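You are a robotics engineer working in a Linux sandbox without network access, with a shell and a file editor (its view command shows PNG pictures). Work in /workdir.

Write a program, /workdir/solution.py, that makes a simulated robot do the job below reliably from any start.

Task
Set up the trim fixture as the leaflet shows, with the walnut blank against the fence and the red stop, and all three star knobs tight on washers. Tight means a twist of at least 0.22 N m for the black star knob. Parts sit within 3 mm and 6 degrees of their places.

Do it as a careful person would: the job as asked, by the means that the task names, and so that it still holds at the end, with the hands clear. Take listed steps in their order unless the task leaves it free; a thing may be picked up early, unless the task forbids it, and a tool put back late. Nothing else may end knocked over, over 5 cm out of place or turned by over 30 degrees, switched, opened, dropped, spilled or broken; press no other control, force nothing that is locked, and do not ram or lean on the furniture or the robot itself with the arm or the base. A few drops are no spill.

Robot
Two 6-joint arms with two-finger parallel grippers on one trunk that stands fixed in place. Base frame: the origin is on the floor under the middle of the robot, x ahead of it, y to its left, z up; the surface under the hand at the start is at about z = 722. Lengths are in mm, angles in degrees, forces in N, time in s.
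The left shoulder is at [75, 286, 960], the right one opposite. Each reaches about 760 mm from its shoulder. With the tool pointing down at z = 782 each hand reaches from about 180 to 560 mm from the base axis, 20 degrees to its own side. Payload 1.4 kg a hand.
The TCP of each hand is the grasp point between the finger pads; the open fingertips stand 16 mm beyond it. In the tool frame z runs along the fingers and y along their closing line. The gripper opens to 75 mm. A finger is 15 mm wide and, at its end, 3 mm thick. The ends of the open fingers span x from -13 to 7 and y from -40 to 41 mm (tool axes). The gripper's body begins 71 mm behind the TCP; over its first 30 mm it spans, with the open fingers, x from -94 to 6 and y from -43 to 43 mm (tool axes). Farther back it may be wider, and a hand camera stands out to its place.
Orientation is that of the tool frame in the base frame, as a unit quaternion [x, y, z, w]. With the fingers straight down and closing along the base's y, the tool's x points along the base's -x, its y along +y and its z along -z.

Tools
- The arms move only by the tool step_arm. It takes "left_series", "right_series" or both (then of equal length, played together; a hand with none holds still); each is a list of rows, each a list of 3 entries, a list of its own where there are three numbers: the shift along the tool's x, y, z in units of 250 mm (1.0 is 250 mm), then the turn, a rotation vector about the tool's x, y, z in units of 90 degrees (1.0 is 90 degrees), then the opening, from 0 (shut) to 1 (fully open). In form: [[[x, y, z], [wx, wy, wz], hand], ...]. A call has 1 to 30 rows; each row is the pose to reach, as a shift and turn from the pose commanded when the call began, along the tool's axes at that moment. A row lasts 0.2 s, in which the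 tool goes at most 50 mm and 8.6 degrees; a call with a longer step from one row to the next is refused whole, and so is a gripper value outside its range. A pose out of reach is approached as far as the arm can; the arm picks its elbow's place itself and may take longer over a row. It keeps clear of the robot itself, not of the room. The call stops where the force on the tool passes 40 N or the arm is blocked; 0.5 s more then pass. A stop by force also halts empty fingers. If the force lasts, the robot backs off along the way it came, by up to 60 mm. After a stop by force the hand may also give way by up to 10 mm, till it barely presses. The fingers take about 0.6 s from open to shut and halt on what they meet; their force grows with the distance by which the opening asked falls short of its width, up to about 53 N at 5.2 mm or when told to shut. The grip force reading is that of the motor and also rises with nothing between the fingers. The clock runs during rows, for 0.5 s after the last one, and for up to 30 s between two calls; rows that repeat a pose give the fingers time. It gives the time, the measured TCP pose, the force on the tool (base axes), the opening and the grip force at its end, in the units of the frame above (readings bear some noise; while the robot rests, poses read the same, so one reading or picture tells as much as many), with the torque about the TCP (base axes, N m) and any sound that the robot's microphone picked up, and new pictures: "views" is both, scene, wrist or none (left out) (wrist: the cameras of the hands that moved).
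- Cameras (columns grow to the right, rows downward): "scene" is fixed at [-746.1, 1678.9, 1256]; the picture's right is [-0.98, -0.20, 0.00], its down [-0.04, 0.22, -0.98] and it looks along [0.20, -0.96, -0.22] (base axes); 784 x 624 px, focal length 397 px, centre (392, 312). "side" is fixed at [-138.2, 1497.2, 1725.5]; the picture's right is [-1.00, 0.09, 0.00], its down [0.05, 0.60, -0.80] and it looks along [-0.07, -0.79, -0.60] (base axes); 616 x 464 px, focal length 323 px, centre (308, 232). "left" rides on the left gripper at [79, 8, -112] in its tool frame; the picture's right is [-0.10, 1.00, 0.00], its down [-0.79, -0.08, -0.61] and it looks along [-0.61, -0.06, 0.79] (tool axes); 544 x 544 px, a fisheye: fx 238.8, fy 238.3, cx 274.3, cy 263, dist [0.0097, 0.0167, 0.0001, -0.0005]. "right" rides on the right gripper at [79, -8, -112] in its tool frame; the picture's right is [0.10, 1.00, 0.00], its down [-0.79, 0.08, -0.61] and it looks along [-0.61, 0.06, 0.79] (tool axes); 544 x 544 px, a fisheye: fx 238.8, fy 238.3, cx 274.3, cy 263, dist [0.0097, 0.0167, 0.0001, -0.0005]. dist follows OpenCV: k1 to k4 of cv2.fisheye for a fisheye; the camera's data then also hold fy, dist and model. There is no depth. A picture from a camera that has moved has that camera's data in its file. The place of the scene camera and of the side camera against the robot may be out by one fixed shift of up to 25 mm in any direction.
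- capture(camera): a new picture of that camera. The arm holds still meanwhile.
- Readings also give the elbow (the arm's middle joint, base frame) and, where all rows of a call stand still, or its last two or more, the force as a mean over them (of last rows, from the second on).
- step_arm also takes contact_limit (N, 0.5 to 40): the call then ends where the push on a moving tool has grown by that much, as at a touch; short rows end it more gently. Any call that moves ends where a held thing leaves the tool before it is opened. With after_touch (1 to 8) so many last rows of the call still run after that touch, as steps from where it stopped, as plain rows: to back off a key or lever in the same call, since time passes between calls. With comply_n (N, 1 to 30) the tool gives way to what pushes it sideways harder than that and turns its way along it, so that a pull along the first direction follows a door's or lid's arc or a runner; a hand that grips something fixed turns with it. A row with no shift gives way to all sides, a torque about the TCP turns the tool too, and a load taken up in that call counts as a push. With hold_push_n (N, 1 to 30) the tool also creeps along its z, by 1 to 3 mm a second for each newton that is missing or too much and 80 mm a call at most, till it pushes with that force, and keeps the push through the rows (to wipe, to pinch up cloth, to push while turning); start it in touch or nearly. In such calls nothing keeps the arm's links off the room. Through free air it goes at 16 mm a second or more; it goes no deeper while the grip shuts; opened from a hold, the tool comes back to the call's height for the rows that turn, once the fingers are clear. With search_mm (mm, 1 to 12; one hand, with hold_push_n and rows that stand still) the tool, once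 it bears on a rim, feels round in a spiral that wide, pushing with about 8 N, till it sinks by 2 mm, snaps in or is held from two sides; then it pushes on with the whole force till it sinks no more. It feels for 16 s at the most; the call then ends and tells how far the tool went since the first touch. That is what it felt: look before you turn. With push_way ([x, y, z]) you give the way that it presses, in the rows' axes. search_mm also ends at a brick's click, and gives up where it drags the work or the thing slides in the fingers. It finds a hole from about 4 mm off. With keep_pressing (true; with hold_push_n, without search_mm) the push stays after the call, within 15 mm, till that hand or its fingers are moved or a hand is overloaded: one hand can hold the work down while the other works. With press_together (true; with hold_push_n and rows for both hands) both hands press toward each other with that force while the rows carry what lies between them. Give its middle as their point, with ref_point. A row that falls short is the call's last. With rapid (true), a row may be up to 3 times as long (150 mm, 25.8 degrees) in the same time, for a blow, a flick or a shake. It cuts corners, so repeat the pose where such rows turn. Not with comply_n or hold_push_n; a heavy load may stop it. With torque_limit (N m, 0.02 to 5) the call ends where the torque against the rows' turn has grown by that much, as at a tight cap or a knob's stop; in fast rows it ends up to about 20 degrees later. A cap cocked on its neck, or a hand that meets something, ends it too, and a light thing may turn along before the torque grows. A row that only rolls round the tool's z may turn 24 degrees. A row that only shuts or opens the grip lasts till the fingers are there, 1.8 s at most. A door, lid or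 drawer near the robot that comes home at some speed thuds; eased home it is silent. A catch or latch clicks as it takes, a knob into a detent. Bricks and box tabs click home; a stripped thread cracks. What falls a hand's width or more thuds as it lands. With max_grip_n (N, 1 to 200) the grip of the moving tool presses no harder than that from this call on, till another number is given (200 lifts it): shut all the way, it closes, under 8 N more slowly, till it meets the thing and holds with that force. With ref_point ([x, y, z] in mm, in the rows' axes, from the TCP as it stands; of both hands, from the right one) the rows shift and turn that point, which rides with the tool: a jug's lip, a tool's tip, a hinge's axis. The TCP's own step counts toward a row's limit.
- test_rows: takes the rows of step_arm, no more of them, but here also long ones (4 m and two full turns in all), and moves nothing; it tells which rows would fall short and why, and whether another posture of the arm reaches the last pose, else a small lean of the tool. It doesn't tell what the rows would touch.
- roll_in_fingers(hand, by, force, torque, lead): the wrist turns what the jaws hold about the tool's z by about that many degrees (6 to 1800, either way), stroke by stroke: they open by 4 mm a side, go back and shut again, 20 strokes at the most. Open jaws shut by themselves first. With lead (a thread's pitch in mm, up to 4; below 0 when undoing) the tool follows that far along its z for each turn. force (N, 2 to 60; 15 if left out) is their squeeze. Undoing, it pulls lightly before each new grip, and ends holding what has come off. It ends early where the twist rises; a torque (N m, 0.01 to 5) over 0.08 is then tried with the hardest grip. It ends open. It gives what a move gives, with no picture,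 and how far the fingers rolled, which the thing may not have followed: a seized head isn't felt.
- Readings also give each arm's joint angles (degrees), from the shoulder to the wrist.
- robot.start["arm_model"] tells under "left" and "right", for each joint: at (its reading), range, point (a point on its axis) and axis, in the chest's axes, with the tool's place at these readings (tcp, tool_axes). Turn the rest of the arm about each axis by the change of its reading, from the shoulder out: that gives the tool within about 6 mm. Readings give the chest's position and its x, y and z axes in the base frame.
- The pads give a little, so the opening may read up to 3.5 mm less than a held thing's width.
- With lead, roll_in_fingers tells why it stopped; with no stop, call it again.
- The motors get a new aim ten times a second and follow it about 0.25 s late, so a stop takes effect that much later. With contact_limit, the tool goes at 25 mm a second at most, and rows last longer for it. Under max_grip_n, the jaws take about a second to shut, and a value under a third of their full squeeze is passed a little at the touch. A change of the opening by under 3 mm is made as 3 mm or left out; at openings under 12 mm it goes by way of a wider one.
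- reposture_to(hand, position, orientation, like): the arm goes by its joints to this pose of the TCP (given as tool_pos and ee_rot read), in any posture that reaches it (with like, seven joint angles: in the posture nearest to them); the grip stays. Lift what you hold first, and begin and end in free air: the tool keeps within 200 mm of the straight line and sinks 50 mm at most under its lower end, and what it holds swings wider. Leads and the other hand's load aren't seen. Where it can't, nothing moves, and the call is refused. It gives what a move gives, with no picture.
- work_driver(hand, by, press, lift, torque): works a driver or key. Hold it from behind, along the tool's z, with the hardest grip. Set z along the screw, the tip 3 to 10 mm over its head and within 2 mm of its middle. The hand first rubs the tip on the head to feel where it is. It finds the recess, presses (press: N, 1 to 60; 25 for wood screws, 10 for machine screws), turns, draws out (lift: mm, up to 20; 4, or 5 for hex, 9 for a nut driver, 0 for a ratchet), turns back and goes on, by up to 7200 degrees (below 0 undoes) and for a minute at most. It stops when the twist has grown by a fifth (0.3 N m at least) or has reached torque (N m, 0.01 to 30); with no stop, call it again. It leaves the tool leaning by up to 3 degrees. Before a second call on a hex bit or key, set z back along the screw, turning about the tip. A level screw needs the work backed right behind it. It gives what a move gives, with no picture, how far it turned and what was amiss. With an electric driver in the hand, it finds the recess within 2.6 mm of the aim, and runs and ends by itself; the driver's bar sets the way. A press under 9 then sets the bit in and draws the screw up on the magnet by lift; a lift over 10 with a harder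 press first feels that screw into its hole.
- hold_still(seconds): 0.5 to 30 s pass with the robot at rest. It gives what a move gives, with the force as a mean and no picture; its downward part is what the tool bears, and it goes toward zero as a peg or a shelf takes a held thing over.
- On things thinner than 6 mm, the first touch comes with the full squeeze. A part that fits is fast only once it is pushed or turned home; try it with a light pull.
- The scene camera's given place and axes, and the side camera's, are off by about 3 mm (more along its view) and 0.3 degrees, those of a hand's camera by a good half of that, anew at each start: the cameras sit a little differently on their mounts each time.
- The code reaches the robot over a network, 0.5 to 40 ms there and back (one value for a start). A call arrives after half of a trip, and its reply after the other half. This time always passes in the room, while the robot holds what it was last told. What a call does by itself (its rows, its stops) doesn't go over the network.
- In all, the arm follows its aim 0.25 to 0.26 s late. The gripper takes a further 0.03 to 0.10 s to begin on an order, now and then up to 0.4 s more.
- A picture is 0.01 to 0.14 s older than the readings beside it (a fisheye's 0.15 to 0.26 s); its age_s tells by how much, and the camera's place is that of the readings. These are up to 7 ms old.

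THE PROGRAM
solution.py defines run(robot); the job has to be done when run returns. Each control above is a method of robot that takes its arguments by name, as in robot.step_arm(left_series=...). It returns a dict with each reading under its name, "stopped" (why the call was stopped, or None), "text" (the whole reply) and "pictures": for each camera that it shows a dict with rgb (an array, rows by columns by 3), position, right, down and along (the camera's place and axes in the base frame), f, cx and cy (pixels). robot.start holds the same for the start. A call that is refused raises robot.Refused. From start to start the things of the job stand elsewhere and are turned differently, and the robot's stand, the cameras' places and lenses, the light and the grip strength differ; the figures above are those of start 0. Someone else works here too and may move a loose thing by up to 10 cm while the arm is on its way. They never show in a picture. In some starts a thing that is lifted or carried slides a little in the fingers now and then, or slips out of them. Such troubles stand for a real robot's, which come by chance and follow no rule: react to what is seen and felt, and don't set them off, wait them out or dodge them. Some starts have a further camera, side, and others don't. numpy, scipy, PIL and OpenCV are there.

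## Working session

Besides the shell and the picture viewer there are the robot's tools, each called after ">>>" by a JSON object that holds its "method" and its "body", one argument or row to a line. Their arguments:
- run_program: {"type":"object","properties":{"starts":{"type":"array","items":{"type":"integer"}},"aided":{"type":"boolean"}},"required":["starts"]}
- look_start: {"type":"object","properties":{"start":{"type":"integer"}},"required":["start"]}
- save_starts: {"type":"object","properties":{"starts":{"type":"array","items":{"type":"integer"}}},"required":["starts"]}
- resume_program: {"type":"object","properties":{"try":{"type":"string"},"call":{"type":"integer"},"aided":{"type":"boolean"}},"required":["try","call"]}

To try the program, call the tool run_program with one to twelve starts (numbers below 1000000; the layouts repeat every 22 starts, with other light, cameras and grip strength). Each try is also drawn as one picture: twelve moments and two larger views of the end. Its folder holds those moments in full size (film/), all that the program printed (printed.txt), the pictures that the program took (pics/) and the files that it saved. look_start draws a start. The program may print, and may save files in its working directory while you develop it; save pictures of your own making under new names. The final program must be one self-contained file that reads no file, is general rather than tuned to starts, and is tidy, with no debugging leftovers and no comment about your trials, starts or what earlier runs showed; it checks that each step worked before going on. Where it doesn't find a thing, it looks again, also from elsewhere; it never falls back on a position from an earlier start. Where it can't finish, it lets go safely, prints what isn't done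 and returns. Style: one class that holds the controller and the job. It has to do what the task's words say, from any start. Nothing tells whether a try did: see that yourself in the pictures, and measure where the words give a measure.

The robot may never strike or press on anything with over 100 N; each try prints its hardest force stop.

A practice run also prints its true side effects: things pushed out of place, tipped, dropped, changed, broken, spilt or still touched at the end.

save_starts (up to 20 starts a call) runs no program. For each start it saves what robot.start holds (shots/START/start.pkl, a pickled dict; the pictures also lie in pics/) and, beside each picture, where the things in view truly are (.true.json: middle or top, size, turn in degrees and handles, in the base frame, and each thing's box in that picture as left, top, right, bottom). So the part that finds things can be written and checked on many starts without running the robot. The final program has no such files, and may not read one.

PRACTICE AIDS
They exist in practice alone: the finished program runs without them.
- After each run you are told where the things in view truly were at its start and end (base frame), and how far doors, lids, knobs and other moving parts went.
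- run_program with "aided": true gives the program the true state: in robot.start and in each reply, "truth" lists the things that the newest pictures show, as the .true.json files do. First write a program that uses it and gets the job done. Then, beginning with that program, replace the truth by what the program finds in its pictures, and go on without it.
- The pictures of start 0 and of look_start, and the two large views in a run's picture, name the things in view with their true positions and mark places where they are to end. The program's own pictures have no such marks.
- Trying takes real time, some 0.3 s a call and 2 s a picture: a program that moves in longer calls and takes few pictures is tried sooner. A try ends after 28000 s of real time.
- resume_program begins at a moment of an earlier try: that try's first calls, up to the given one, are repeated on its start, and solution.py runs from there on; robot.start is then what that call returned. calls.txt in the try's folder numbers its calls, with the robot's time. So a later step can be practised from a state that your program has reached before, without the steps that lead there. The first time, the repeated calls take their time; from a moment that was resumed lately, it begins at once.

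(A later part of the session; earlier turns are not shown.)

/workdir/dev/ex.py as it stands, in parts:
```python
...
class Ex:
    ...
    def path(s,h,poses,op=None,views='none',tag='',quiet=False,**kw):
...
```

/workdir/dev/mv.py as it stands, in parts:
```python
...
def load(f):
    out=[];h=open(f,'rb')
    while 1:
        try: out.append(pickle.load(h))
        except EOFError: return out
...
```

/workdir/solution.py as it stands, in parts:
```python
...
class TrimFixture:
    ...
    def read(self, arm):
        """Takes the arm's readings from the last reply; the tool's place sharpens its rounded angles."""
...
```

View /tmp/a.png

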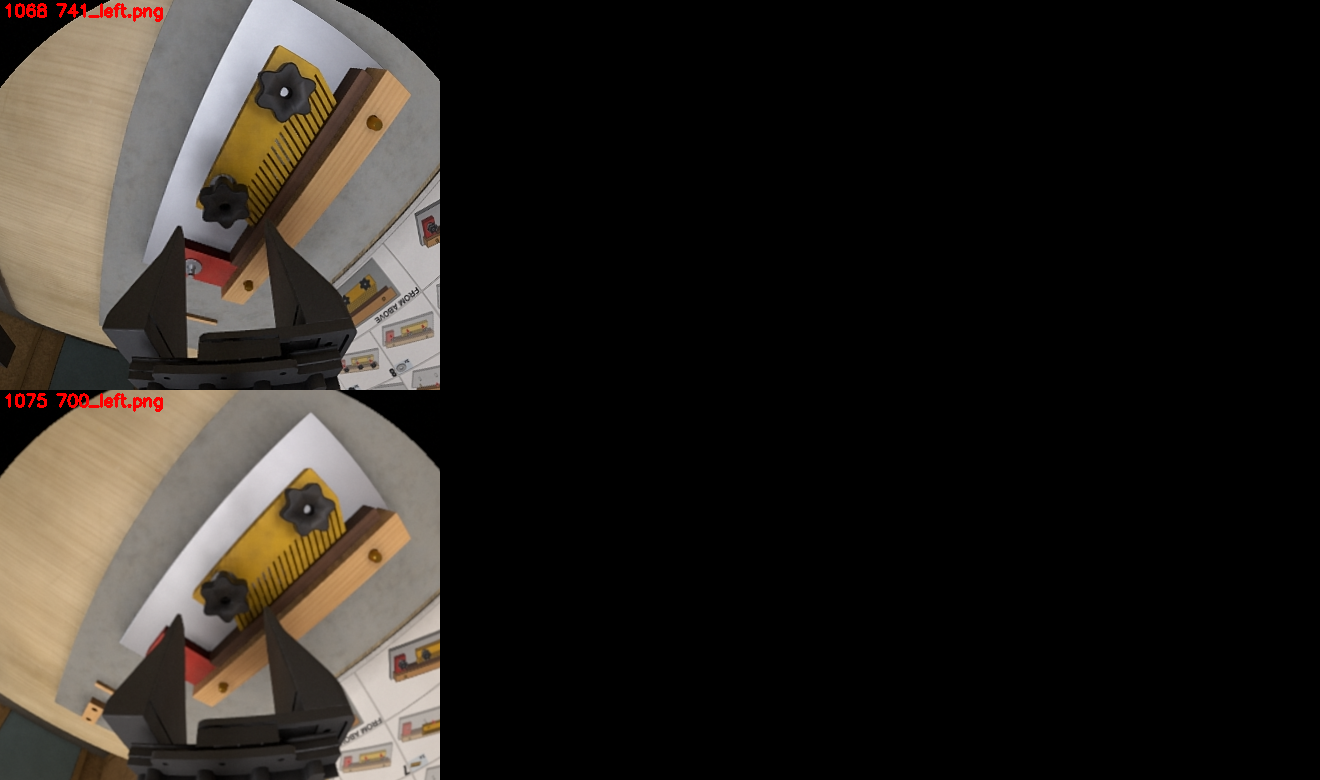

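```bash
cd /workdir && grep -n "TIGHT\b" solution.py | head -3; python3 - <<'E'
import glob,cv2,numpy as np,os,json
rows=[]
s=1056
fs=sorted(glob.glob(f'runs/033_start{s}/pics/*_left.png')+glob.glob(f'runs/033_start{s}/pics/*_right.png'),key=lambda f:int(os.path.basename(f).split('_')[0]))
good=[]
for f in fs:
    c=json.load(open(f[:-4]+'.json'))
    d=np.array([558,240,789.])-c['position']; d/=np.linalg.norm(d)
    v=np.array([d@c['right'],d@c['down'],d@c['along']]); th=np.arccos(v[2])
    uv=np.array([272,265])+239*th*v[:2]/np.linalg.norm(v[:2])
    if th<1.0 and uv[1]<260: good.append(f)
print([os.path.basename(g) for g in good[-6:]])
for f in good[-2:]:
    im=cv2.imread(f); cv2.putText(im,f'{s} {os.path.basename(f)}',(3,16),0,0.55,(0,0,255),2); rows.append(im)
cv2.imwrite('/tmp/a.png',np.hstack(rows))
E
grep -n "twist" src/65_knob.py; grep -i -m12 "twist\|stroke" runs/032_start1034/log.txt
```

```text
210:TIGHT = 0.5
1590:                if twist > TIGHT:
1595:            if twist > TIGHT and careful:
['944_left.png', '947_left.png', '949_left.png', '951_left.png', '956_left.png', '959_left.png']
34:        """Turns a knob stroke by stroke, in small steps near its seat, until its twist shows it tight."""
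63:                twist = self.reply[arm.name + '_torque'][2]
64:                if twist > TIGHT:
66:            self.note('stroke', start, angle, knob.pose[2, 3], arm.width, twist, arm.force)
70:            if twist > TIGHT and careful:
73:            if twist > TIGHT:
462 stroke -30.47 -120.0 67.39 34.2 0.02 [ 1.6 -0.6  1.8]
467 stroke 0.0 -120.0 67.08 34.3 0.04 [ 0.6 -0.6 -0.1]
472 stroke 0.0 -120.0 66.67 34.4 0.02 [-1.1 -0.6 -0.3]
477 stroke 0.0 -120.0 66.25 34.4 0.0 [ 0.8 -0.4 -0.2]
483 stroke 2.17 -120.0 65.71 34.3 0.06 [-2.2  0.5  0.7]
488 stroke 0.0 -120.0 65.29 34.4 0.01 [ 0.  -0.8  0.2]
493 stroke 0.0 -120.0 64.87 34.3 0.05 [0.  0.4 0.6]
500 stroke 0.0 -120.0 64.45 34.4 0.03 [-1.2 -0.9 -0.2]
505 stroke 1.09 -120.0 64.16 34.4 0.04 [-0.8  0.5  0.6]
510 stroke 0.0 -120.0 63.74 34.3 0.05 [ 0.6 -0.2  0.6]
514 stroke 0.0 -120.0 63.32 34.4 0.0 [ 1.3  0.3 -0.3]
519 stroke 0.0 -120.0 62.9 34.4 0.03 [ 0.7  0.1 -0.1]
```

View /tmp/a.png

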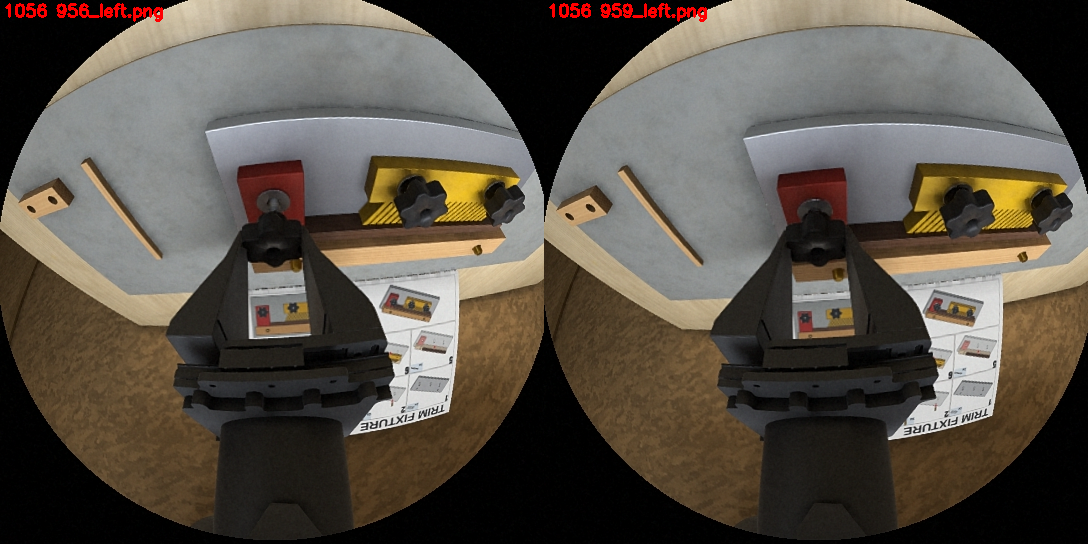

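```bash
cd /workdir && python3 - <<'E'
import glob,numpy as np,ast,re
free,last=[],[]
for f in sorted(glob.glob('runs/032_*/log.txt')):
    for l in open(f):
        p=l.split()
        if len(p)>6 and p[1]=='stroke':
            z,t=float(p[4]),float(p[6])
            if z>61.2: free.append(t)
            if t>0.5: last.append((t,z))
free=np.array(free); last=np.array(last)
print('free',len(free),np.percentile(free,[0,50,95,99,100]))
print('final',len(last),np.percentile(last[:,0],[0,50,100]),np.percentile(last[:,1],[0,50,100]))
src=open('solution.py').read(); tree=ast.parse(src)
print('classes',[n.name for n in tree.body if isinstance(n,ast.ClassDef)])
names=[n.name for n in ast.walk(tree) if isinstance(n,(ast.FunctionDef,ast.ClassDef))]
names+=[t.id for n in tree.body if isinstance(n,ast.Assign) for T in n.targets for t in ast.walk(T) if isinstance(t,ast.Name)]
print('unused',[n for n in set(names) if len(re.findall(r'\b'+n+r'\b',src))<2])
print('io',re.findall(r'open\(|pickle|imread|imwrite|truth|self\.note|self\.mark',src))
print([l.strip() for l in src.splitlines() if '#' in l])
E
cmp solution.py runs/033_start1056/solution.py && echo same; sed -n 140,235p solution.py
```

```text
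free 466 [-0.05  0.04  0.08  0.1   0.11]
final 33 [0.51 0.58 0.79] [58.93 59.53 60.83]
classes ['Mishap', 'TrimFixture']
unused ['__init__']
io []
["# Grips: the turn of the closing line from the part's y, the width, the point held, and a cost.", '# Where on the pads that point may lie: tool x and z, and a cost.', "# Colours, as soft bounds on sums of log(R/B), log(R/G) and log brightness, all against the board's grey,", '# and of log brightness against what lies around.', '# How a part goes on: its heights over the seat where it enters and where it is let go,', '# and how many mm a degree of its turn matters.', '# Cuts through a finger, from its tip back: tool z, the span in x, and the span in y from its pad.', "# An arm's hidden errors, where they lie in its estimate, and how large they may be.", '# Kinematics', '# Motion', '# Pictures', '# Edges', '# Finding parts', '# Planning', '# Handling', '# Pressing and dragging', '# Knobs', '# The job']
same
         'washer': [frame((*at, PLATE_TOP + 17.5)) for at in STUDS],
         'knob': [frame((*at, PLATE_TOP + 31)) for at in STUDS]}
BESIDE_FENCE = frame((-11, 9, 0))
HOLDERS = {'pin': [frame((-85, y, 37)) for y in (-323, -367)] + PIN_SEATS,
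           'blank': [SEATS['blank'][0], BESIDE_FENCE @ SEATS['blank'][0]],
           'washer': [frame((x, -262, 21.5)) for x in (-85, -30, 25)]}
LEAST_LIKENESS = {'featherboard': 0.25, 'stop': 0.25, 'fence': 0.16, 'blank': 0.2, 'knob': 0.18, 'pin': 0.18,
                  'washer': 0.33}

CLOSE_VIEWS = [(200, 15, (-25, 25)), (200, 15, (-25, 25)), (185, 25, (-40, 12)), (215, 5, (-12, 40))]

TABLE = np.array([(-390, -515), (260, 650)])
LEAFLET_FOOT = 172
LEAFLET = [np.array([(LEAFLET_FOOT + z / 1.45, y + side, z) for z in (0, 60, 280) for side in (0, 40)])
           for y in range(-220, 220, 40)]
SHELF = extruded(oblong(-90, 175, -440, 440), 800, 865)
RELIEF_MIDDLE = np.array([450, 700])


def resting(kind, *tilts):
    """The poses in which a part lies on the level z = 0 after these turns."""
    rotations = turn(np.array(tilts, float))
    return [frame((0, 0, -(SHAPES[kind].corners @ rotation[2]).min()), rotation) for rotation in rotations]


ROUND = ('pin', 'washer', 'knob')
BARS = ('fence', 'blank')
HALF_TURNS = turn(180 * np.vstack([np.zeros(3), Y, X, Z]))
ROUND_TURNS = (turn(np.arange(0, 180, 15)[:, None] * Z)[:, None] @ HALF_TURNS).reshape(-1, 3, 3)
EQUAL_TURNS = {'pin': ROUND_TURNS, 'washer': ROUND_TURNS, 'knob': turn(np.arange(0, 360, 60)[:, None] * Z),
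               'fence': HALF_TURNS, 'blank': HALF_TURNS, 'stop': HALF_TURNS[:2], 'featherboard': HALF_TURNS[:1]}
RESTS = {'pin': resting('pin', 0 * X, 90 * Y), 'washer': resting('washer', 0 * X),
         'knob': resting('knob', 0 * X, 53 * X, 90 * X, 180 * X), 'fence': resting('fence', 0 * X, 90 * X),
         'blank': resting('blank', 0 * X, 90 * X), 'stop': resting('stop', 0 * X, 90 * Y),
         'featherboard': resting('featherboard', 0 * X)}
USUAL_REST = {kind: rests[int(kind == 'pin')] for kind, rests in RESTS.items()}

# Grips: the turn of the closing line from the part's y, the width, the point held, and a cost.
GRIPS = {'pin': [(0, 10, (0, 0, 15), 0)],
         'washer': [(0, 24, (0, 0, 0), 0)],
         'knob': [(0, 35, (0, 0, 5.5), 0), (90, 40, (0, 0, 5.5), 0.5)],
         'fence': [(0, 30, (x, 0, 2), (x / 35) ** 2) for x in range(-60, 61, 15)],
         'blank': [(0, 12, (x, 0, 1), (x / 60) ** 2) for x in range(-80, 81, 20)],
         'stop': [(90, 44, (0, y, 2), (y / 24) ** 2) for y in range(-24, 25, 12)]
         + [(0, 70, (x, 0, 2), 3 + (x / 12) ** 2) for x in (-12, 0, 12)],
         'featherboard': [(0, 59, (x, 0, 2), (x / 30) ** 2) for x in range(-45, 46, 15)]}
# Where on the pads that point may lie: tool x and z, and a cost.
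PADS = {'pin': [(-1, 5, 0)], 'washer': [(0, 11.5, 0), (0, 14.3, 1), (4, 14.5, 1.5), (-5, 14.5, 1.5)],
        'knob': [(-0.5, 9, 0), (0, 12.5, 0.7)], 'fence': [(-2, 3, 0)], 'blank': [(-1, 8, 0)],
        'stop': [(-0.5, 9, 0), (0, 11, 0.3)], 'featherboard': [(-0.5, 9, 0), (0, 11, 0.3)]}

# Colours, as soft bounds on sums of log(R/B), log(R/G) and log brightness, all against the board's grey,
# and of log brightness against what lies around.
TINTS = {'stop': [((0, 1, 0, 0), 0.42, 9, 0.1), ((-0.6, 1, 0, 0), 0.05, 9, 0.05)],
         'featherboard': [((1, 0, 0, 0), 0.8, 9, 0.15), ((-0.09, 1, 0, 0), -9, 0.165, 0.025)],
         'fence': [((1, 0, 0, 0), 0.26, 1.1, 0.22), ((-0.36, 1, 0, 0), -9, 0.085, 0.025),
                   ((1.5, 0, 1, 0), -0.1, 9, 0.2)],
         'blank': [((0, 1, 0, 0), 0.08, 0.6, 0.04), ((-0.36, 1, 0, 0), 0.075, 0.25, 0.025),
                   ((1.2, 0, 1, 0), -9, 0.6, 0.1)],
         'pin': [((1, 0, 0, 0), 0.8, 9, 0.1), ((-0.09, 1, 0, 0), 0.09, 0.45, 0.03), ((0, 0, 1, 0), -1.3, 9, 0.2)],
         'knob': [((0, 0, 0, 1), -9, -0.45, 0.25), ((1, 0, 0, 0), -9, 0.4, 0.1)]}

# How a part goes on: its heights over the seat where it enters and where it is let go,
# and how many mm a degree of its turn matters.
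FITS = {'pin': (12, 0, 0.02), 'fence': (38, 2, 1.8), 'stop': (33, 2, 0.5), 'blank': (0, 0, 0.7),
        'featherboard': (33, 19, 0.9), 'washer': (17, 5, 0.02), 'knob': (14, 7.4, 0.02)}
LEANS = {'fence': np.arange(6)}
HOLE_PLAY = 0.8
JAW_ROOM = 6
PITCH = 1.25
TIGHT = 0.5
CARRY_COST = 3
LEAN_COST = 2.3
RELAY_COST = {'pin': 6}

# Cuts through a finger, from its tip back: tool z, the span in x, and the span in y from its pad.
FINGER = [(16, -8, 7, 0, 3), (-12, -36, 8, 0, 5), (-55, -84, 11, 0, 23), (-71, -95, 11, 0, 24)]
HAND = [(oblong(-94, 8, -44, 44), -101, -68), (circle(30, (-44, 0), 12), -215, -101),
        (oblong(-150, -70, -32, 32), -220, -150)]
CAMERA_BODY = carry(frame((79, 0, -112), turn(-38 * Y)), extruded(oblong(-15, 15, -24, 24), -28, 2))

JOINTS = [0, 1, 3, 4, 5, 6]
STIFFNESS = np.radians([80, 80, 80, 10, 10, 10])
SHOULDER = np.eye(6)[1]
LEAST_BEND = 22
FRICTION = np.array([0.45, 1.4, 0.8, 0.85, 0.8, 0.75])
PULSE_START = np.array([0.62, 1.8, 1.05, 0.95, 1.0, 0.88])
PULSE_GAIN = np.array([0.8, 0.9, 0.9, 0.65, 0.7, 0.75])
PULSE_EFFORT = np.array([0.2, 0.35, 0.35, 0.02, 0.02, 0.02])
JOINT_SETS = np.arange(1, 64)[:, None] >> np.arange(6) & 1

# An arm's hidden errors, where they lie in its estimate, and how large they may be.
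OFFSET, SAG, SCALE, STAND, MOUNT, LOCAL = (slice(start, start + 6) for start in range(0, 36, 6))
LOCAL_ERROR = spread([0.8] * 3, [0.25] * 3)
HIDDEN_ERROR = spread([2.0] * 6, [0, 0.15, 0.25, 0.6, 0.6, 0.6], [0.5] * 6, [25, 25, 6, 0.4, 0.4, 2],
                      [1.3] * 3, [0.15] * 3, np.sqrt(np.diag(LOCAL_ERROR)))
```

>>> {"method": "run_program", "body": {
  "starts": [1058,1060,1063,1066,1067,1069,1071,1072,1074,1077,8814,11012]
}}

```text
start 1058: the program ran to its end; ended at 2418 s after 1209 calls; force stops 1, the hardest at 40 N; side effects: none; picture: runs/034_start1058/film.png
truly, at the start (base frame, mm): brass dowel pin middle [460.0, -183.0, 759.0], turned -90.0 degrees; brass dowel pin middle [460.0, -227.0, 759.0], turned -90.0 degrees; beech fence bar middle [545.0, 345.0, 749.0], turned 0.0 degrees; red stop block middle [687.0, 90.0, 742.0], turned 179.0 degrees; walnut edging blank middle [545.0, 405.0, 744.0], turned 0.0 degrees; yellow featherboard middle [572.0, 527.0, 742.0], turned -136.0 degrees; thick steel washer middle [460.0, -122.0, 743.0], turned -90.0 degrees; thick steel washer middle [515.0, -122.0, 743.0], turned -90.0 degrees; thick steel washer middle [570.0, -122.0, 743.0], turned -90.0 degrees; black star knob middle [367.0, -89.0, 739.0], turned 119.0 degrees; black star knob middle [539.0, -278.0, 737.0], turned -157.0 degrees; black star knob middle [636.0, -159.0, 746.0], turned 132.0 degrees; studded fixture plate middle [510.0, 140.0, 759.0], turned -90.0 degrees; fixture parts board middle [545.0, 140.0, 735.0], turned -90.0 degrees
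truly, at the end (base frame, mm): brass dowel pin middle [558.0, 241.0, 764.0], turned -59.0 degrees; brass dowel pin middle [557.0, 41.0, 764.0], turned -77.0 degrees; beech fence bar middle [557.0, 140.0, 766.0], turned -90.0 degrees; red stop block middle [507.0, 28.0, 759.0], turned -90.0 degrees; walnut edging blank middle [536.0, 160.0, 761.0], turned -90.0 degrees; yellow featherboard middle [500.0, 176.0, 759.0], turned -90.0 degrees; thick steel washer middle [486.0, 220.0, 768.0], turned -93.0 degrees; thick steel washer middle [486.0, 130.0, 768.0], turned -63.0 degrees; thick steel washer middle [493.0, 28.0, 768.0], turned -77.0 degrees; black star knob middle [486.0, 221.0, 782.0], turned 50.0 degrees; black star knob middle [486.0, 131.0, 782.0], turned -156.0 degrees; black star knob middle [494.0, 29.0, 782.0], turned -152.0 degrees; studded fixture plate middle [510.0, 140.0, 759.0], turned -90.0 degrees; fixture parts board middle [545.0, 140.0, 735.0], turned -90.0 degrees
Trying again, since the stop could not be lined up.
Trying again, since the left arm was stopped: stopped in row 4 (left hand): the force on the tool passed its limit at 40 N (the readings are from after the stop); the commanded pose is now the measured one.
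Trying again, since the knob is no longer where it was.
The trim fixture is set up.

start 1060: the program ran to its end; ended at 2276 s after 1135 calls; force stops 0; side effects: none; picture: runs/034_start1060/film.png
truly, at the start (base frame, mm): brass dowel pin middle [460.0, -183.0, 759.0], turned -90.0 degrees; brass dowel pin middle [460.0, -227.0, 759.0], turned -90.0 degrees; beech fence bar middle [545.0, 345.0, 749.0], turned 0.0 degrees; red stop block middle [665.0, 79.0, 742.0], turned -173.0 degrees; walnut edging blank middle [545.0, 405.0, 744.0], turned 0.0 degrees; yellow featherboard middle [620.0, 503.0, 742.0], turned -76.0 degrees; thick steel washer middle [460.0, -122.0, 743.0], turned -90.0 degrees; thick steel washer middle [515.0, -122.0, 743.0], turned -90.0 degrees; thick steel washer middle [570.0, -122.0, 743.0], turned -90.0 degrees; black star knob middle [424.0, -76.0, 746.0], turned 94.0 degrees; black star knob middle [595.0, -246.0, 746.0], turned -171.0 degrees; black star knob middle [645.0, -183.0, 746.0], turned -172.0 degrees; studded fixture plate middle [510.0, 140.0, 759.0], turned -90.0 degrees; fixture parts board middle [545.0, 140.0, 735.0], turned -90.0 degrees
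truly, at the end (base frame, mm): brass dowel pin middle [557.0, 40.0, 764.0], turned -77.0 degrees; beech fence bar middle [557.0, 140.0, 766.0], turned -90.0 degrees; red stop block middle [506.0, 28.0, 759.0], turned -91.0 degrees; walnut edging blank middle [536.0, 160.0, 761.0], turned -90.0 degrees; yellow featherboard middle [501.0, 175.0, 759.0], turned -90.0 degrees; thick steel washer middle [485.0, 220.0, 768.0], turned -89.0 degrees; thick steel washer middle [493.0, 27.0, 768.0], turned -77.0 degrees; black star knob middle [486.0, 220.0, 782.0], turned 104.0 degrees; black star knob middle [494.0, 28.0, 782.0], turned -146.0 degrees; black star knob middle [486.0, 130.0, 782.0], turned -151.0 degrees; studded fixture plate middle [510.0, 140.0, 759.0], turned -90.0 degrees; fixture parts board middle [545.0, 140.0, 735.0], turned -90.0 degrees
The trim fixture is set up.

start 1063: the program ran to its end; ended at 2053 s after 1081 calls; force stops 0; side effects: none; picture: runs/034_start1063/film.png
truly, at the start (base frame, mm): brass dowel pin middle [460.0, -233.0, 759.0], turned -90.0 degrees; brass dowel pin middle [460.0, -277.0, 759.0], turned -90.0 degrees; beech fence bar middle [535.0, 302.0, 749.0], turned 177.0 degrees; red stop block middle [663.0, -144.0, 742.0], turned 56.0 degrees; walnut edging blank middle [545.0, 355.0, 744.0], turned 0.0 degrees; yellow featherboard middle [511.0, 474.0, 742.0], turned -36.0 degrees; thick steel washer middle [460.0, -172.0, 743.0], turned -90.0 degrees; thick steel washer middle [515.0, -172.0, 743.0], turned -90.0 degrees; thick steel washer middle [570.0, -172.0, 743.0], turned -90.0 degrees; black star knob middle [387.0, -112.0, 746.0], turned -99.0 degrees; black star knob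 middle [530.0, -245.0, 746.0], turned 0.0 degrees; black star knob middle [599.0, -272.0, 746.0], turned 127.0 degrees; studded fixture plate middle [510.0, 90.0, 759.0], turned -90.0 degrees; fixture parts board middle [545.0, 90.0, 735.0], turned -90.0 degrees
truly, at the end (base frame, mm): beech fence bar middle [558.0, 90.0, 766.0], turned -90.0 degrees; red stop block middle [507.0, -22.0, 759.0], turned -90.0 degrees; walnut edging blank middle [537.0, 110.0, 761.0], turned -90.0 degrees; yellow featherboard middle [500.0, 125.0, 759.0], turned -90.0 degrees; thick steel washer middle [454.0, -166.0, 745.0], turned 0.0 degrees; thick steel washer middle [486.0, 169.0, 768.0], turned -60.0 degrees; thick steel washer middle [486.0, 80.0, 768.0], turned -64.0 degrees; black star knob middle [387.0, -112.0, 746.0], turned -99.0 degrees; black star knob middle [530.0, -245.0, 746.0], turned 0.0 degrees; black star knob middle [599.0, -272.0, 746.0], turned 127.0 degrees
Trying again, since the pin is no longer where it was.
Trying again, since the jaws missed the washer.
Trying again, since the jaws missed the washer.
Trying again, since no loose washer is to be seen.
Trying again, since no loose washer is to be seen.
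Trying again, since no loose washer is to be seen.
Trying again, since no loose washer is to be seen.
Trying again, since no loose washer is to be seen.
Trying again, since no loose washer is to be seen.
Trying again, since no loose washer is to be seen.
Trying again, since no loose washer is to be seen.
Gave up, since it went wrong too often. Not done: washer, knob, knob, knob.

start 1066: the program ran to its end; ended at 2144 s after 1056 calls; force stops 0; side effects: none; picture: runs/034_start1066/film.png
truly, at the start (base frame, mm): brass dowel pin middle [460.0, -183.0, 759.0], turned -90.0 degrees; brass dowel pin middle [460.0, -227.0, 759.0], turned -90.0 degrees; beech fence bar middle [545.0, 345.0, 749.0], turned 0.0 degrees; red stop block middle [657.0, 37.0, 742.0], turned -83.0 degrees; walnut edging blank middle [545.0, 405.0, 744.0], turned 0.0 degrees; yellow featherboard middle [507.0, 512.0, 742.0], turned -47.0 degrees; thick steel washer middle [460.0, -122.0, 743.0], turned -90.0 degrees; thick steel washer middle [515.0, -122.0, 743.0], turned -90.0 degrees; black star knob middle [386.0, -91.0, 746.0], turned 43.0 degrees; black star knob middle [530.0, -195.0, 746.0], turned 0.0 degrees; black star knob middle [587.0, -259.0, 746.0], turned -46.0 degrees; studded fixture plate middle [510.0, 140.0, 759.0], turned -90.0 degrees; fixture parts board middle [545.0, 140.0, 735.0], turned -90.0 degrees
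truly, at the end (base frame, mm): brass dowel pin middle [558.0, 240.0, 764.0], turned -46.0 degrees; brass dowel pin middle [557.0, 40.0, 764.0], turned -77.0 degrees; beech fence bar middle [557.0, 141.0, 766.0], turned -90.0 degrees; red stop block middle [506.0, 27.0, 759.0], turned -90.0 degrees; walnut edging blank middle [536.0, 159.0, 761.0], turned -90.0 degrees; yellow featherboard middle [500.0, 176.0, 759.0], turned -90.0 degrees; thick steel washer middle [486.0, 221.0, 768.0], turned -76.0 degrees; thick steel washer middle [485.0, 130.0, 768.0], turned -65.0 degrees; thick steel washer middle [494.0, 28.0, 768.0], turned -63.0 degrees; black star knob middle [486.0, 220.0, 782.0], turned 106.0 degrees; black star knob middle [494.0, 28.0, 782.0], turned 28.0 degrees; black star knob middle [486.0, 130.0, 782.0], turned -3.0 degrees; studded fixture plate middle [510.0, 140.0, 759.0], turned -90.0 degrees
Trying again, since the knob is no longer where it was.
The trim fixture is set up.

start 1067: the program ran to its end; ended at 2219 s after 1066 calls; force stops 0; side effects: none; picture: runs/034_start1067/film.png
truly, at the start (base frame, mm): brass dowel pin middle [460.0, -183.0, 759.0], turned -90.0 degrees; brass dowel pin middle [460.0, -227.0, 759.0], turned -90.0 degrees; beech fence bar middle [545.0, 345.0, 749.0], turned 0.0 degrees; red stop block middle [680.0, 122.0, 742.0], turned -169.0 degrees; walnut edging blank middle [632.0, 408.0, 744.0], turned 176.0 degrees; yellow featherboard middle [544.0, 529.0, 742.0], turned -111.0 degrees; thick steel washer middle [460.0, -122.0, 743.0], turned -90.0 degrees; thick steel washer middle [515.0, -122.0, 743.0], turned -90.0 degrees; thick steel washer middle [570.0, -122.0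, 743.0], turned -90.0 degrees; black star knob middle [418.0, -62.0, 746.0], turned -100.0 degrees; black star knob middle [556.0, -272.0, 735.0], turned -62.0 degrees; black star knob middle [625.0, -275.0, 737.0], turned -6.0 degrees
truly, at the end (base frame, mm): brass dowel pin middle [557.0, 240.0, 764.0], turned -57.0 degrees; brass dowel pin middle [557.0, 40.0, 764.0], turned -57.0 degrees; beech fence bar middle [557.0, 140.0, 766.0], turned 90.0 degrees; red stop block middle [506.0, 28.0, 759.0], turned -90.0 degrees; walnut edging blank middle [536.0, 160.0, 761.0], turned 90.0 degrees; yellow featherboard middle [500.0, 174.0, 759.0], turned -90.0 degrees; thick steel washer middle [485.0, 220.0, 768.0], turned -76.0 degrees; thick steel washer middle [485.0, 130.0, 768.0], turned -104.0 degrees; thick steel washer middle [493.0, 28.0, 768.0], turned -76.0 degrees; black star knob middle [486.0, 220.0, 782.0], turned -75.0 degrees; black star knob middle [486.0, 130.0, 782.0], turned 90.0 degrees; black star knob middle [493.0, 28.0, 782.0], turned 77.0 degrees; studded fixture plate middle [510.0, 140.0, 759.0], turned -90.0 degrees; fixture parts board middle [545.0, 140.0, 735.0], turned -90.0 degrees
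Trying again, since the fence is no longer where it was.
The trim fixture is set up.

start 1069: the program ran to its end; ended at 2220 s after 1083 calls; force stops 0; side effects: none; picture: runs/034_start1069/film.png
truly, at the start (base frame, mm): brass dowel pin middle [460.0, -283.0, 759.0], turned -90.0 degrees; brass dowel pin middle [460.0, -327.0, 759.0], turned -90.0 degrees; beech fence bar middle [545.0, 245.0, 749.0], turned 0.0 degrees; red stop block middle [639.0, 145.0, 742.0], turned 108.0 degrees; walnut edging blank middle [614.0, 362.0, 744.0], turned 0.0 degrees; yellow featherboard middle [480.0, 422.0, 742.0], turned -9.0 degrees; thick steel washer middle [460.0, -222.0, 743.0], turned -90.0 degrees; thick steel washer middle [515.0, -222.0, 743.0], turned -90.0 degrees; thick steel washer middle [570.0, -222.0, 743.0], turned -90.0 degrees; black star knob middle [428.0, -157.0, 746.0], turned 176.0 degrees; black star knob middle [507.0, -300.0, 746.0], turned 21.0 degrees; black star knob middle [626.0, -339.0, 746.0], turned 112.0 degrees; studded fixture plate middle [510.0, 40.0, 759.0], turned -90.0 degrees; fixture parts board middle [545.0, 40.0, 735.0], turned -90.0 degrees
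truly, at the end (base frame, mm): brass dowel pin middle [557.0, 140.0, 764.0], turned -46.0 degrees; beech fence bar middle [557.0, 40.0, 766.0], turned 90.0 degrees; red stop block middle [505.0, -72.0, 759.0], turned -90.0 degrees; walnut edging blank middle [536.0, 60.0, 761.0], turned -90.0 degrees; yellow featherboard middle [499.0, 75.0, 759.0], turned -90.0 degrees; thick steel washer middle [485.0, 119.0, 768.0], turned -61.0 degrees; thick steel washer middle [484.0, 30.0, 768.0], turned -63.0 degrees; thick steel washer middle [492.0, -73.0, 768.0], turned -78.0 degrees; black star knob middle [485.0, 120.0, 782.0], turned -146.0 degrees; black star knob middle [485.0, 30.0, 782.0], turned 34.0 degrees; black star knob middle [493.0, -72.0, 782.0], turned 148.0 degrees
Trying again, since the fence is no longer where it was.
The trim fixture is set up.

start 1071: the program ran to its end; ended at 1891 s after 921 calls; force stops 0; side effects: none; picture: runs/034_start1071/film.png
truly, at the start (base frame, mm): brass dowel pin middle [460.0, -233.0, 759.0], turned -90.0 degrees; brass dowel pin middle [460.0, -277.0, 759.0], turned -90.0 degrees; beech fence bar middle [545.0, 295.0, 749.0], turned 0.0 degrees; red stop block middle [647.0, 6.0, 742.0], turned 51.0 degrees; walnut edging blank middle [545.0, 355.0, 744.0], turned 0.0 degrees; yellow featherboard middle [589.0, 457.0, 742.0], turned 55.0 degrees; thick steel washer middle [460.0, -172.0, 743.0], turned -90.0 degrees; thick steel washer middle [515.0, -172.0, 743.0], turned -90.0 degrees; thick steel washer middle [570.0, -172.0, 743.0], turned -90.0 degrees; black star knob middle [499.0, -107.0, 746.0], turned -66.0 degrees; black star knob middle [538.0, -231.0, 746.0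], turned -27.0 degrees; black star knob middle [607.0, -275.0, 746.0], turned -54.0 degrees; studded fixture plate middle [510.0, 90.0, 759.0], turned -90.0 degrees; fixture parts board middle [545.0, 90.0, 735.0], turned -90.0 degrees
truly, at the end (base frame, mm): brass dowel pin middle [557.0, 190.0, 764.0], turned -49.0 degrees; beech fence bar middle [557.0, 90.0, 766.0], turned -90.0 degrees; red stop block middle [506.0, -22.0, 759.0], turned -91.0 degrees; walnut edging blank middle [536.0, 109.0, 761.0], turned -90.0 degrees; yellow featherboard middle [499.0, 125.0, 759.0], turned -90.0 degrees; thick steel washer middle [485.0, 169.0, 768.0], turned -76.0 degrees; thick steel washer middle [485.0, 79.0, 768.0], turned -61.0 degrees; thick steel washer middle [493.0, -23.0, 768.0], turned -45.0 degrees; black star knob middle [485.0, 170.0, 782.0], turned -27.0 degrees; black star knob middle [485.0, 80.0, 782.0], turned -15.0 degrees; black star knob middle [493.0, -22.0, 782.0], turned -26.0 degrees; studded fixture plate middle [509.0, 90.0, 759.0], turned -90.0 degrees
Trying again, since the washer is no longer where it was.
The trim fixture is set up.

start 1072: the program ran to its end; ended at 2243 s after 1107 calls; force stops 0; side effects: none; picture: runs/034_start1072/film.png
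truly, at the start (base frame, mm): brass dowel pin middle [460.0, -183.0, 759.0], turned -90.0 degrees; brass dowel pin middle [460.0, -227.0, 759.0], turned -90.0 degrees; beech fence bar middle [545.0, 345.0, 749.0], turned 0.0 degrees; red stop block middle [649.0, 162.0, 742.0], turned -143.0 degrees; walnut edging blank middle [545.0, 405.0, 744.0], turned 0.0 degrees; yellow featherboard middle [575.0, 512.0, 742.0], turned -35.0 degrees; thick steel washer middle [460.0, -122.0, 743.0], turned -90.0 degrees; thick steel washer middle [515.0, -122.0, 743.0], turned -90.0 degrees; thick steel washer middle [570.0, -122.0, 743.0], turned -90.0 degrees; black star knob middle [470.0, -65.0, 746.0], turned 0.0 degrees; black star knob middle [549.0, -244.0, 746.0], turned -63.0 degrees; black star knob middle [620.0, -170.0, 746.0], turned 36.0 degrees; studded fixture plate middle [510.0, 140.0, 759.0], turned -90.0 degrees; fixture parts board middle [545.0, 140.0, 735.0], turned -90.0 degrees
truly, at the end (base frame, mm): brass dowel pin middle [557.0, 240.0, 764.0], turned -46.0 degrees; brass dowel pin middle [557.0, 40.0, 764.0], turned -57.0 degrees; beech fence bar middle [556.0, 140.0, 766.0], turned 90.0 degrees; red stop block middle [506.0, 28.0, 759.0], turned -91.0 degrees; walnut edging blank middle [535.0, 160.0, 761.0], turned -90.0 degrees; yellow featherboard middle [499.0, 176.0, 759.0], turned -90.0 degrees; thick steel washer middle [485.0, 220.0, 768.0], turned -79.0 degrees; thick steel washer middle [484.0, 130.0, 768.0], turned -76.0 degrees; thick steel washer middle [493.0, 27.0, 768.0], turned -76.0 degrees; black star knob middle [485.0, 220.0, 782.0], turned 45.0 degrees; black star knob middle [485.0, 130.0, 782.0], turned 24.0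 degrees; black star knob middle [493.0, 28.0, 782.0], turned 88.0 degrees; studded fixture plate middle [509.0, 140.0, 759.0], turned -90.0 degrees
Trying again, since the knob is no longer where it was.
The trim fixture is set up.

start 1074: the program ran to its end; ended at 2186 s after 1061 calls; force stops 0; side effects: none; picture: runs/034_start1074/film.png
truly, at the start (base frame, mm): brass dowel pin middle [460.0, -183.0, 759.0], turned -90.0 degrees; brass dowel pin middle [460.0, -227.0, 759.0], turned -90.0 degrees; beech fence bar middle [545.0, 345.0, 749.0], turned 0.0 degrees; red stop block middle [655.0, 25.0, 742.0], turned -118.0 degrees; walnut edging blank middle [569.0, 418.0, 744.0], turned 9.0 degrees; yellow featherboard middle [512.0, 538.0, 742.0], turned 26.0 degrees; thick steel washer middle [460.0, -122.0, 743.0], turned -90.0 degrees; thick steel washer middle [515.0, -122.0, 743.0], turned -90.0 degrees; thick steel washer middle [570.0, -122.0, 743.0], turned -90.0 degrees; black star knob middle [405.0, -85.0, 746.0], turned 93.0 degrees; black star knob middle [566.0, -229.0, 746.0], turned 24.0 degrees; black star knob middle [628.0, -282.0, 739.0], turned -11.0 degrees; studded fixture plate middle [510.0, 140.0, 759.0], turned -90.0 degrees; fixture parts board middle [545.0, 140.0, 735.0], turned -90.0 degrees
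truly, at the end (base frame, mm): brass dowel pin middle [558.0, 240.0, 764.0], turned -58.0 degrees; brass dowel pin middle [558.0, 40.0, 764.0], turned -58.0 degrees; beech fence bar middle [558.0, 140.0, 766.0], turned -90.0 degrees; red stop block middle [506.0, 28.0, 759.0], turned -90.0 degrees; walnut edging blank middle [537.0, 160.0, 761.0], turned -90.0 degrees; yellow featherboard middle [501.0, 175.0, 759.0], turned -90.0 degrees; thick steel washer middle [485.0, 221.0, 768.0], turned -75.0 degrees; thick steel washer middle [486.0, 131.0, 768.0], turned -92.0 degrees; thick steel washer middle [493.0, 28.0, 768.0], turned -76.0 degrees; black star knob middle [486.0, 220.0, 782.0], turned 104.0 degrees; black star knob middle [486.0, 130.0, 782.0], turned 89.0 degrees; black star knob middle [494.0, 28.0, 782.0], turned -44.0 degrees; studded fixture plate middle [510.0, 140.0, 759.0], turned -90.0 degrees; fixture parts board middle [545.0, 140.0, 735.0], turned -90.0 degrees
The trim fixture is set up.

start 1077: the program ran to its end; ended at 2069 s after 1036 calls; force stops 0; side effects: none; picture: runs/034_start1077/film.png
truly, at the start (base frame, mm): brass dowel pin middle [460.0, -183.0, 759.0], turned -90.0 degrees; brass dowel pin middle [460.0, -227.0, 759.0], turned -90.0 degrees; beech fence bar middle [545.0, 345.0, 749.0], turned 0.0 degrees; red stop block middle [656.0, -26.0, 742.0], turned 37.0 degrees; walnut edging blank middle [545.0, 405.0, 744.0], turned 0.0 degrees; yellow featherboard middle [507.0, 518.0, 742.0], turned 104.0 degrees; thick steel washer middle [460.0, -122.0, 743.0], turned -90.0 degrees; thick steel washer middle [515.0, -122.0, 743.0], turned -90.0 degrees; thick steel washer middle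 [570.0, -122.0, 743.0], turned -90.0 degrees; black star knob middle [470.0, -65.0, 746.0], turned 0.0 degrees; black star knob middle [530.0, -195.0, 746.0], turned 0.0 degrees; black star knob middle [631.0, -171.0, 746.0], turned 23.0 degrees; studded fixture plate middle [510.0, 140.0, 759.0], turned -90.0 degrees; fixture parts board middle [545.0, 140.0, 735.0], turned -90.0 degrees
truly, at the end (base frame, mm): brass dowel pin middle [558.0, 240.0, 764.0], turned -46.0 degrees; brass dowel pin middle [558.0, 40.0, 764.0], turned -78.0 degrees; beech fence bar middle [558.0, 140.0, 766.0], turned -90.0 degrees; red stop block middle [506.0, 28.0, 759.0], turned -91.0 degrees; walnut edging blank middle [537.0, 159.0, 761.0], turned -90.0 degrees; yellow featherboard middle [501.0, 176.0, 759.0], turned -90.0 degrees; thick steel washer middle [485.0, 220.0, 768.0], turned -76.0 degrees; thick steel washer middle [485.0, 130.0, 768.0], turned -75.0 degrees; thick steel washer middle [494.0, 28.0, 768.0], turned -63.0 degrees; black star knob middle [486.0, 220.0, 782.0], turned 50.0 degrees; black star knob middle [486.0, 130.0, 782.0], turned 95.0 degrees; black star knob middle [493.0, 28.0, 782.0], turned 29.0 degrees; studded fixture plate middle [510.0, 140.0, 759.0], turned -90.0 degrees; fixture parts board middle [545.0, 140.0, 735.0], turned -90.0 degrees
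Trying again, since the stop is no longer where it was.
The trim fixture is set up.

start 8814: the program ran to its end; ended at 2428 s after 1199 calls; force stops 1, the hardest at 40 N; side effects: none; picture: runs/034_start8814/film.png
truly, at the start (base frame, mm): brass dowel pin middle [460.0, -183.0, 759.0], turned -90.0 degrees; brass dowel pin middle [460.0, -227.0, 759.0], turned -90.0 degrees; beech fence bar middle [545.0, 345.0, 749.0], turned 0.0 degrees; red stop block middle [652.0, 124.0, 742.0], turned -71.0 degrees; walnut edging blank middle [545.0, 405.0, 744.0], turned 0.0 degrees; yellow featherboard middle [501.0, 533.0, 742.0], turned -105.0 degrees; thick steel washer middle [460.0, -122.0, 743.0], turned -90.0 degrees; thick steel washer middle [515.0, -122.0, 743.0], turned -90.0 degrees; thick steel washer middle [570.0, -122.0, 743.0], turned -90.0 degrees; black star knob middle [366.0, -54.0, 737.0], turned -138.0 degrees; black star knob middle [510.0, -195.0, 746.0], turned 57.0 degrees; black star knob middle [629.0, -239.0, 746.0], turned -25.0 degrees; studded fixture plate middle [510.0, 140.0, 759.0], turned -90.0 degrees; fixture parts board middle [545.0, 140.0, 735.0], turned -90.0 degrees
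truly, at the end (base frame, mm): brass dowel pin middle [558.0, 240.0, 764.0], turned -46.0 degrees; brass dowel pin middle [558.0, 40.0, 764.0], turned -79.0 degrees; beech fence bar middle [558.0, 141.0, 766.0], turned 90.0 degrees; red stop block middle [507.0, 29.0, 759.0], turned -90.0 degrees; walnut edging blank middle [537.0, 161.0, 761.0], turned -90.0 degrees; yellow featherboard middle [500.0, 175.0, 759.0], turned -90.0 degrees; thick steel washer middle [486.0, 221.0, 768.0], turned -75.0 degrees; thick steel washer middle [487.0, 130.0, 768.0], turned 0.0 degrees; thick steel washer middle [494.0, 28.0, 768.0], turned -62.0 degrees; black star knob middle [494.0, 29.0, 782.0], turned 147.0 degrees; black star knob middle [487.0, 221.0, 782.0], turned 105.0 degrees; black star knob middle [486.0, 131.0, 782.0], turned 32.0 degrees; studded fixture plate middle [510.0, 141.0, 759.0], turned -90.0 degrees
Trying again, since the stop is no longer where it was.
Trying again, since the blank does not lie where it was put.
Trying again, since the right arm was stopped: stopped in row 1 (right hand): the force on the tool passed its limit at 40 N (the readings are from after the stop); the commanded pose is now the measured one.
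Trying again, since the left arm was stopped: stopped in row 7 (left hand): the held thing left the tool; the commanded pose is now the measured one.
The trim fixture is set up.

start 11012: the program ran to its end; ended at 2198 s after 1092 calls; force stops 0; side effects: none; picture: runs/034_start11012/film.png
truly, at the start (base frame, mm): brass dowel pin middle [460.0, -183.0, 759.0], turned -90.0 degrees; brass dowel pin middle [460.0, -227.0, 759.0], turned -90.0 degrees; beech fence bar middle [545.0, 345.0, 749.0], turned 0.0 degrees; red stop block middle [644.0, -69.0, 742.0], turned -8.0 degrees; walnut edging blank middle [610.0, 393.0, 744.0], turned -178.0 degrees; yellow featherboard middle [492.0, 544.0, 741.0], turned 99.0 degrees; thick steel washer middle [460.0, -122.0, 743.0], turned -90.0 degrees; thick steel washer middle [515.0, -122.0, 743.0], turned -90.0 degrees; thick steel washer middle [570.0, -122.0, 743.0], turned -90.0 degrees; black star knob middle [470.0, -65.0, 746.0], turned 0.0 degrees; black star knob middle [516.0, -247.0, 746.0], turned -72.0 degrees; black star knob middle [566.0, -190.0, 746.0], turned -4.0 degrees; studded fixture plate middle [510.0, 140.0, 759.0], turned -90.0 degrees; fixture parts board middle [545.0, 140.0, 735.0], turned -90.0 degrees
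truly, at the end (base frame, mm): brass dowel pin middle [557.0, 41.0, 764.0], turned -76.0 degrees; beech fence bar middle [558.0, 141.0, 766.0], turned -90.0 degrees; red stop block middle [506.0, 29.0, 759.0], turned -90.0 degrees; walnut edging blank middle [537.0, 161.0, 761.0], turned 90.0 degrees; yellow featherboard middle [499.0, 176.0, 759.0], turned -90.0 degrees; thick steel washer middle [485.0, 131.0, 768.0], turned -75.0 degrees; thick steel washer middle [493.0, 28.0, 768.0], turned -63.0 degrees; black star knob middle [486.0, 220.0, 782.0], turned 44.0 degrees; black star knob middle [493.0, 28.0, 782.0], turned -26.0 degrees; black star knob middle [485.0, 130.0, 782.0], turned 73.0 degrees; studded fixture plate middle [510.0, 140.0, 759.0], turned -90.0 degrees; fixture parts board middle [545.0, 140.0, 735.0], turned -90.0 degrees
The trim fixture is set up.
```

```bash
cd /workdir && cat dev/raw.py; ls runs/034_start1063/pics | grep png | sort -n | tr '\n' ' '; echo; grep -v "step_arm$\|hold_still$\|reposture_to$\|capture$" runs/034_start1063/calls.txt | head; grep -v "step_arm$\|hold_still$\|reposture_to$\|capture$" runs/034_start1058/calls.txt | head; grep -v "step_arm$\|hold_still$\|reposture_to$\|capture$" runs/034_start8814/calls.txt | head
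```

```text
from off import *
def rawview(c,run,n,width=75,st=None,guess=None):
    f=glob.glob('/workdir/runs/%s/pics/%03d_*.png'%(run,n))[0]; side=f[:-4].split('_')[-1]
    p=json.load(open(f[:-3]+'json')); p['rgb']=cv2.imread(f)[...,::-1]
    st=st or int(run.split('start')[1]); arm=[a for a in c.arms if a.name==side][0]
    cam=frame(np.array(p['position'])-(545,y0(st),722),Rotation.from_matrix(np.transpose([p['right'],p['down'],p['along']])).as_matrix())
    arm.width=width; c.camera=lambda a:cam; c.tool=lambda a:cam@np.linalg.inv(arm.mount)
    v=c.new_view(arm,p); del c.camera,c.tool; v.read=cam; v.n=n
    if guess is not None: v.pose=guess@cam
    best=None
    for k in range(6 if guess is None else 2):
        s=(22,4) if guess is None else (5,1.2)
        fit=c.align([v],c.fixed,v.pose[:3,3],spread([s[0]]*3,[s[1]]*3))
        if fit and (best is None or fit.merit>best.merit): best=fit
    v.pose=np.linalg.inv(best.motion)@v.pose
    fit=c.align([v],c.fixed,v.pose[:3,3],spread([1]*3,[.3]*3)); v.pose=np.linalg.inv(fit.motion)@v.pose
    v.q=(round(fit.merit),round(fit.count)); v.located=True; v.corr=v.pose@np.linalg.inv(cam)
    return v
000_left.png 000_right.png 000_scene.png 000_side.png 005_left.png 006_right.png 011_left.png 013_left.png 016_left.png 018_left.png 021_left.png 025_right.png 027_right.png 030_right.png 032_right.png 035_right.png 043_right.png 045_right.png 048_right.png 058_right.png 060_right.png 064_right.png 068_right.png 072_right.png 077_right.png 088_right.png 090_right.png 093_right.png 098_right.png 102_right.png 104_right.png 107_right.png 111_right.png 116_right.png 118_right.png 122_left.png 126_left.png 130_left.png 132_left.png 137_left.png 143_left.png 147_left.png 152_left.png 155_left.png 163_right.png 165_right.png 167_right.png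 174_right.png 176_right.png 178_right.png 182_right.png 185_right.png 187_right.png 193_right.png 196_right.png 199_right.png 202_right.png 204_right.png 211_left.png 214_left.png 216_left.png 220_left.png 224_left.png 227_left.png 231_left.png 233_left.png 236_left.png 253_left.png 256_left.png 258_left.png 263_left.png 269_left.png 272_left.png 277_left.png 282_left.png 288_left.png 291_left.png 298_right.png 300_right.png 303_right.png 308_right.png 311_right.png 313_right.png 316_right.png 322_right.png 325_right.png 332_left.png 334_left.png 337_left.png 341_left.png 344_left.png 347_left.png 351_left.png 354_left.png 356_left.png 363_left.png 368_left.png 371_left.png 378_left.png 380_left.png 386_left.png 388_left.png 390_left.png 395_left.png 398_left.png 400_left.png 403_left.png 408_left.png 413_left.png 415_left.png 417_left.png 421_left.png 423_left.png 425_left.png 429_left.png 432_left.png 435_left.png 442_right.png 445_right.png 447_right.png 457_right.png 459_right.png 461_right.png 467_right.png 471_right.png 478_right.png 482_right.png 484_right.png 487_left.png 492_left.png 495_left.png 497_left.png 502_left.png 504_left.png 507_left.png 514_right.png 516_right.png 519_right.png 523_right.png 526_right.png 528_right.png 533_right.png 535_right.png 538_right.png 541_right.png 547_right.png 550_right.png 552_right.png 562_right.png 564_right.png 566_right.png 568_right.png 570_right.png 572_right.png 574_right.png 577_right.png 579_right.png 581_right.png 583_right.png 585_right.png 588_left.png 590_left.png 593_right.png 595_right.png 597_right.png 599_right.png 603_left.png 605_left.png 607_left.png 609_left.png 611_left.png 613_left.png 615_left.png 617_left.png 619_left.png 621_left.png 623_left.png 625_left.png 627_left.png 629_left.png 631_left.png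 634_left.png 641_right.png 643_right.png 645_right.png 647_right.png 649_right.png 651_right.png 653_right.png 655_right.png 657_right.png 659_right.png 661_right.png 663_right.png 666_right.png 668_right.png 671_left.png 673_left.png 675_left.png 677_left.png 679_left.png 681_left.png 683_left.png 685_left.png 687_left.png 689_left.png 691_left.png 693_left.png 695_left.png 698_left.png 700_left.png 702_left.png 704_left.png 706_left.png 713_right.png 715_right.png 717_right.png 719_right.png 721_right.png 723_right.png 725_right.png 727_right.png 729_right.png 731_right.png 734_right.png 736_right.png 738_right.png 740_right.png 743_left.png 745_left.png 747_left.png 749_left.png 751_left.png 753_left.png 755_left.png 757_left.png 759_left.png 761_left.png 763_left.png 765_left.png 767_left.png 770_left.png 772_left.png 774_left.png 776_left.png 778_left.png 785_right.png 787_right.png 789_right.png 791_right.png 793_right.png 795_right.png 797_right.png 799_right.png 801_right.png 803_right.png 805_right.png 807_right.png 810_right.png 812_right.png 815_left.png 817_left.png 819_left.png 821_left.png 823_left.png 825_left.png 827_left.png 829_left.png 831_left.png 833_left.png 835_left.png 837_left.png 839_left.png 841_left.png 843_left.png 845_left.png 847_left.png 850_left.png 857_right.png 859_right.png 861_right.png 863_right.png 865_right.png 867_right.png 869_right.png 871_right.png 873_right.png 875_right.png 877_right.png 879_right.png 881_right.png 883_right.png 886_left.png 888_left.png 890_left.png 893_left.png 895_left.png 897_left.png 899_left.png 901_left.png 903_left.png 905_left.png 907_left.png 909_left.png 911_left.png 913_left.png 915_left.png 917_left.png 919_left.png 921_left.png 928_right.png 930_right.png 932_right.png 934_right.png 936_right.png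 939_right.png 941_right.png 943_right.png 945_right.png 947_right.png 949_right.png 951_right.png 953_right.png 955_right.png 958_left.png 960_left.png 962_left.png 964_left.png 966_left.png 968_left.png 970_left.png 972_left.png 974_left.png 976_left.png 978_left.png 980_left.png 982_left.png 985_left.png 987_left.png 989_left.png 991_left.png 993_left.png 1000_right.png 1002_right.png 1004_right.png 1006_right.png 1008_right.png 1010_right.png 1012_right.png 1014_right.png 1016_right.png 1018_right.png 1020_right.png 1022_right.png 1024_right.png 1026_right.png 1029_left.png 1031_left.png 1033_left.png 1036_left.png 1038_left.png 1040_left.png 1042_left.png 1044_left.png 1046_left.png 1048_left.png 1050_left.png 1052_left.png 1054_left.png 1056_left.png 1058_left.png 1060_left.png 1062_left.png 1064_left.png 1071_right.png 1073_right.png 1075_right.png 1077_right.png 1079_right.png 1081_right.png 1083_right.png 1085_right.png 1088_right.png 1090_right.png 1092_right.png 1094_right.png 1096_right.png 1098_right.png 1101_left.png 1103_left.png 1105_left.png 1107_left.png 1109_left.png 1111_left.png 1113_left.png 1115_left.png 1117_left.png 1119_left.png 1121_left.png 1123_left.png 1125_left.png 1127_left.png 1129_left.png 1131_left.png 1133_left.png 1135_left.png 
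```

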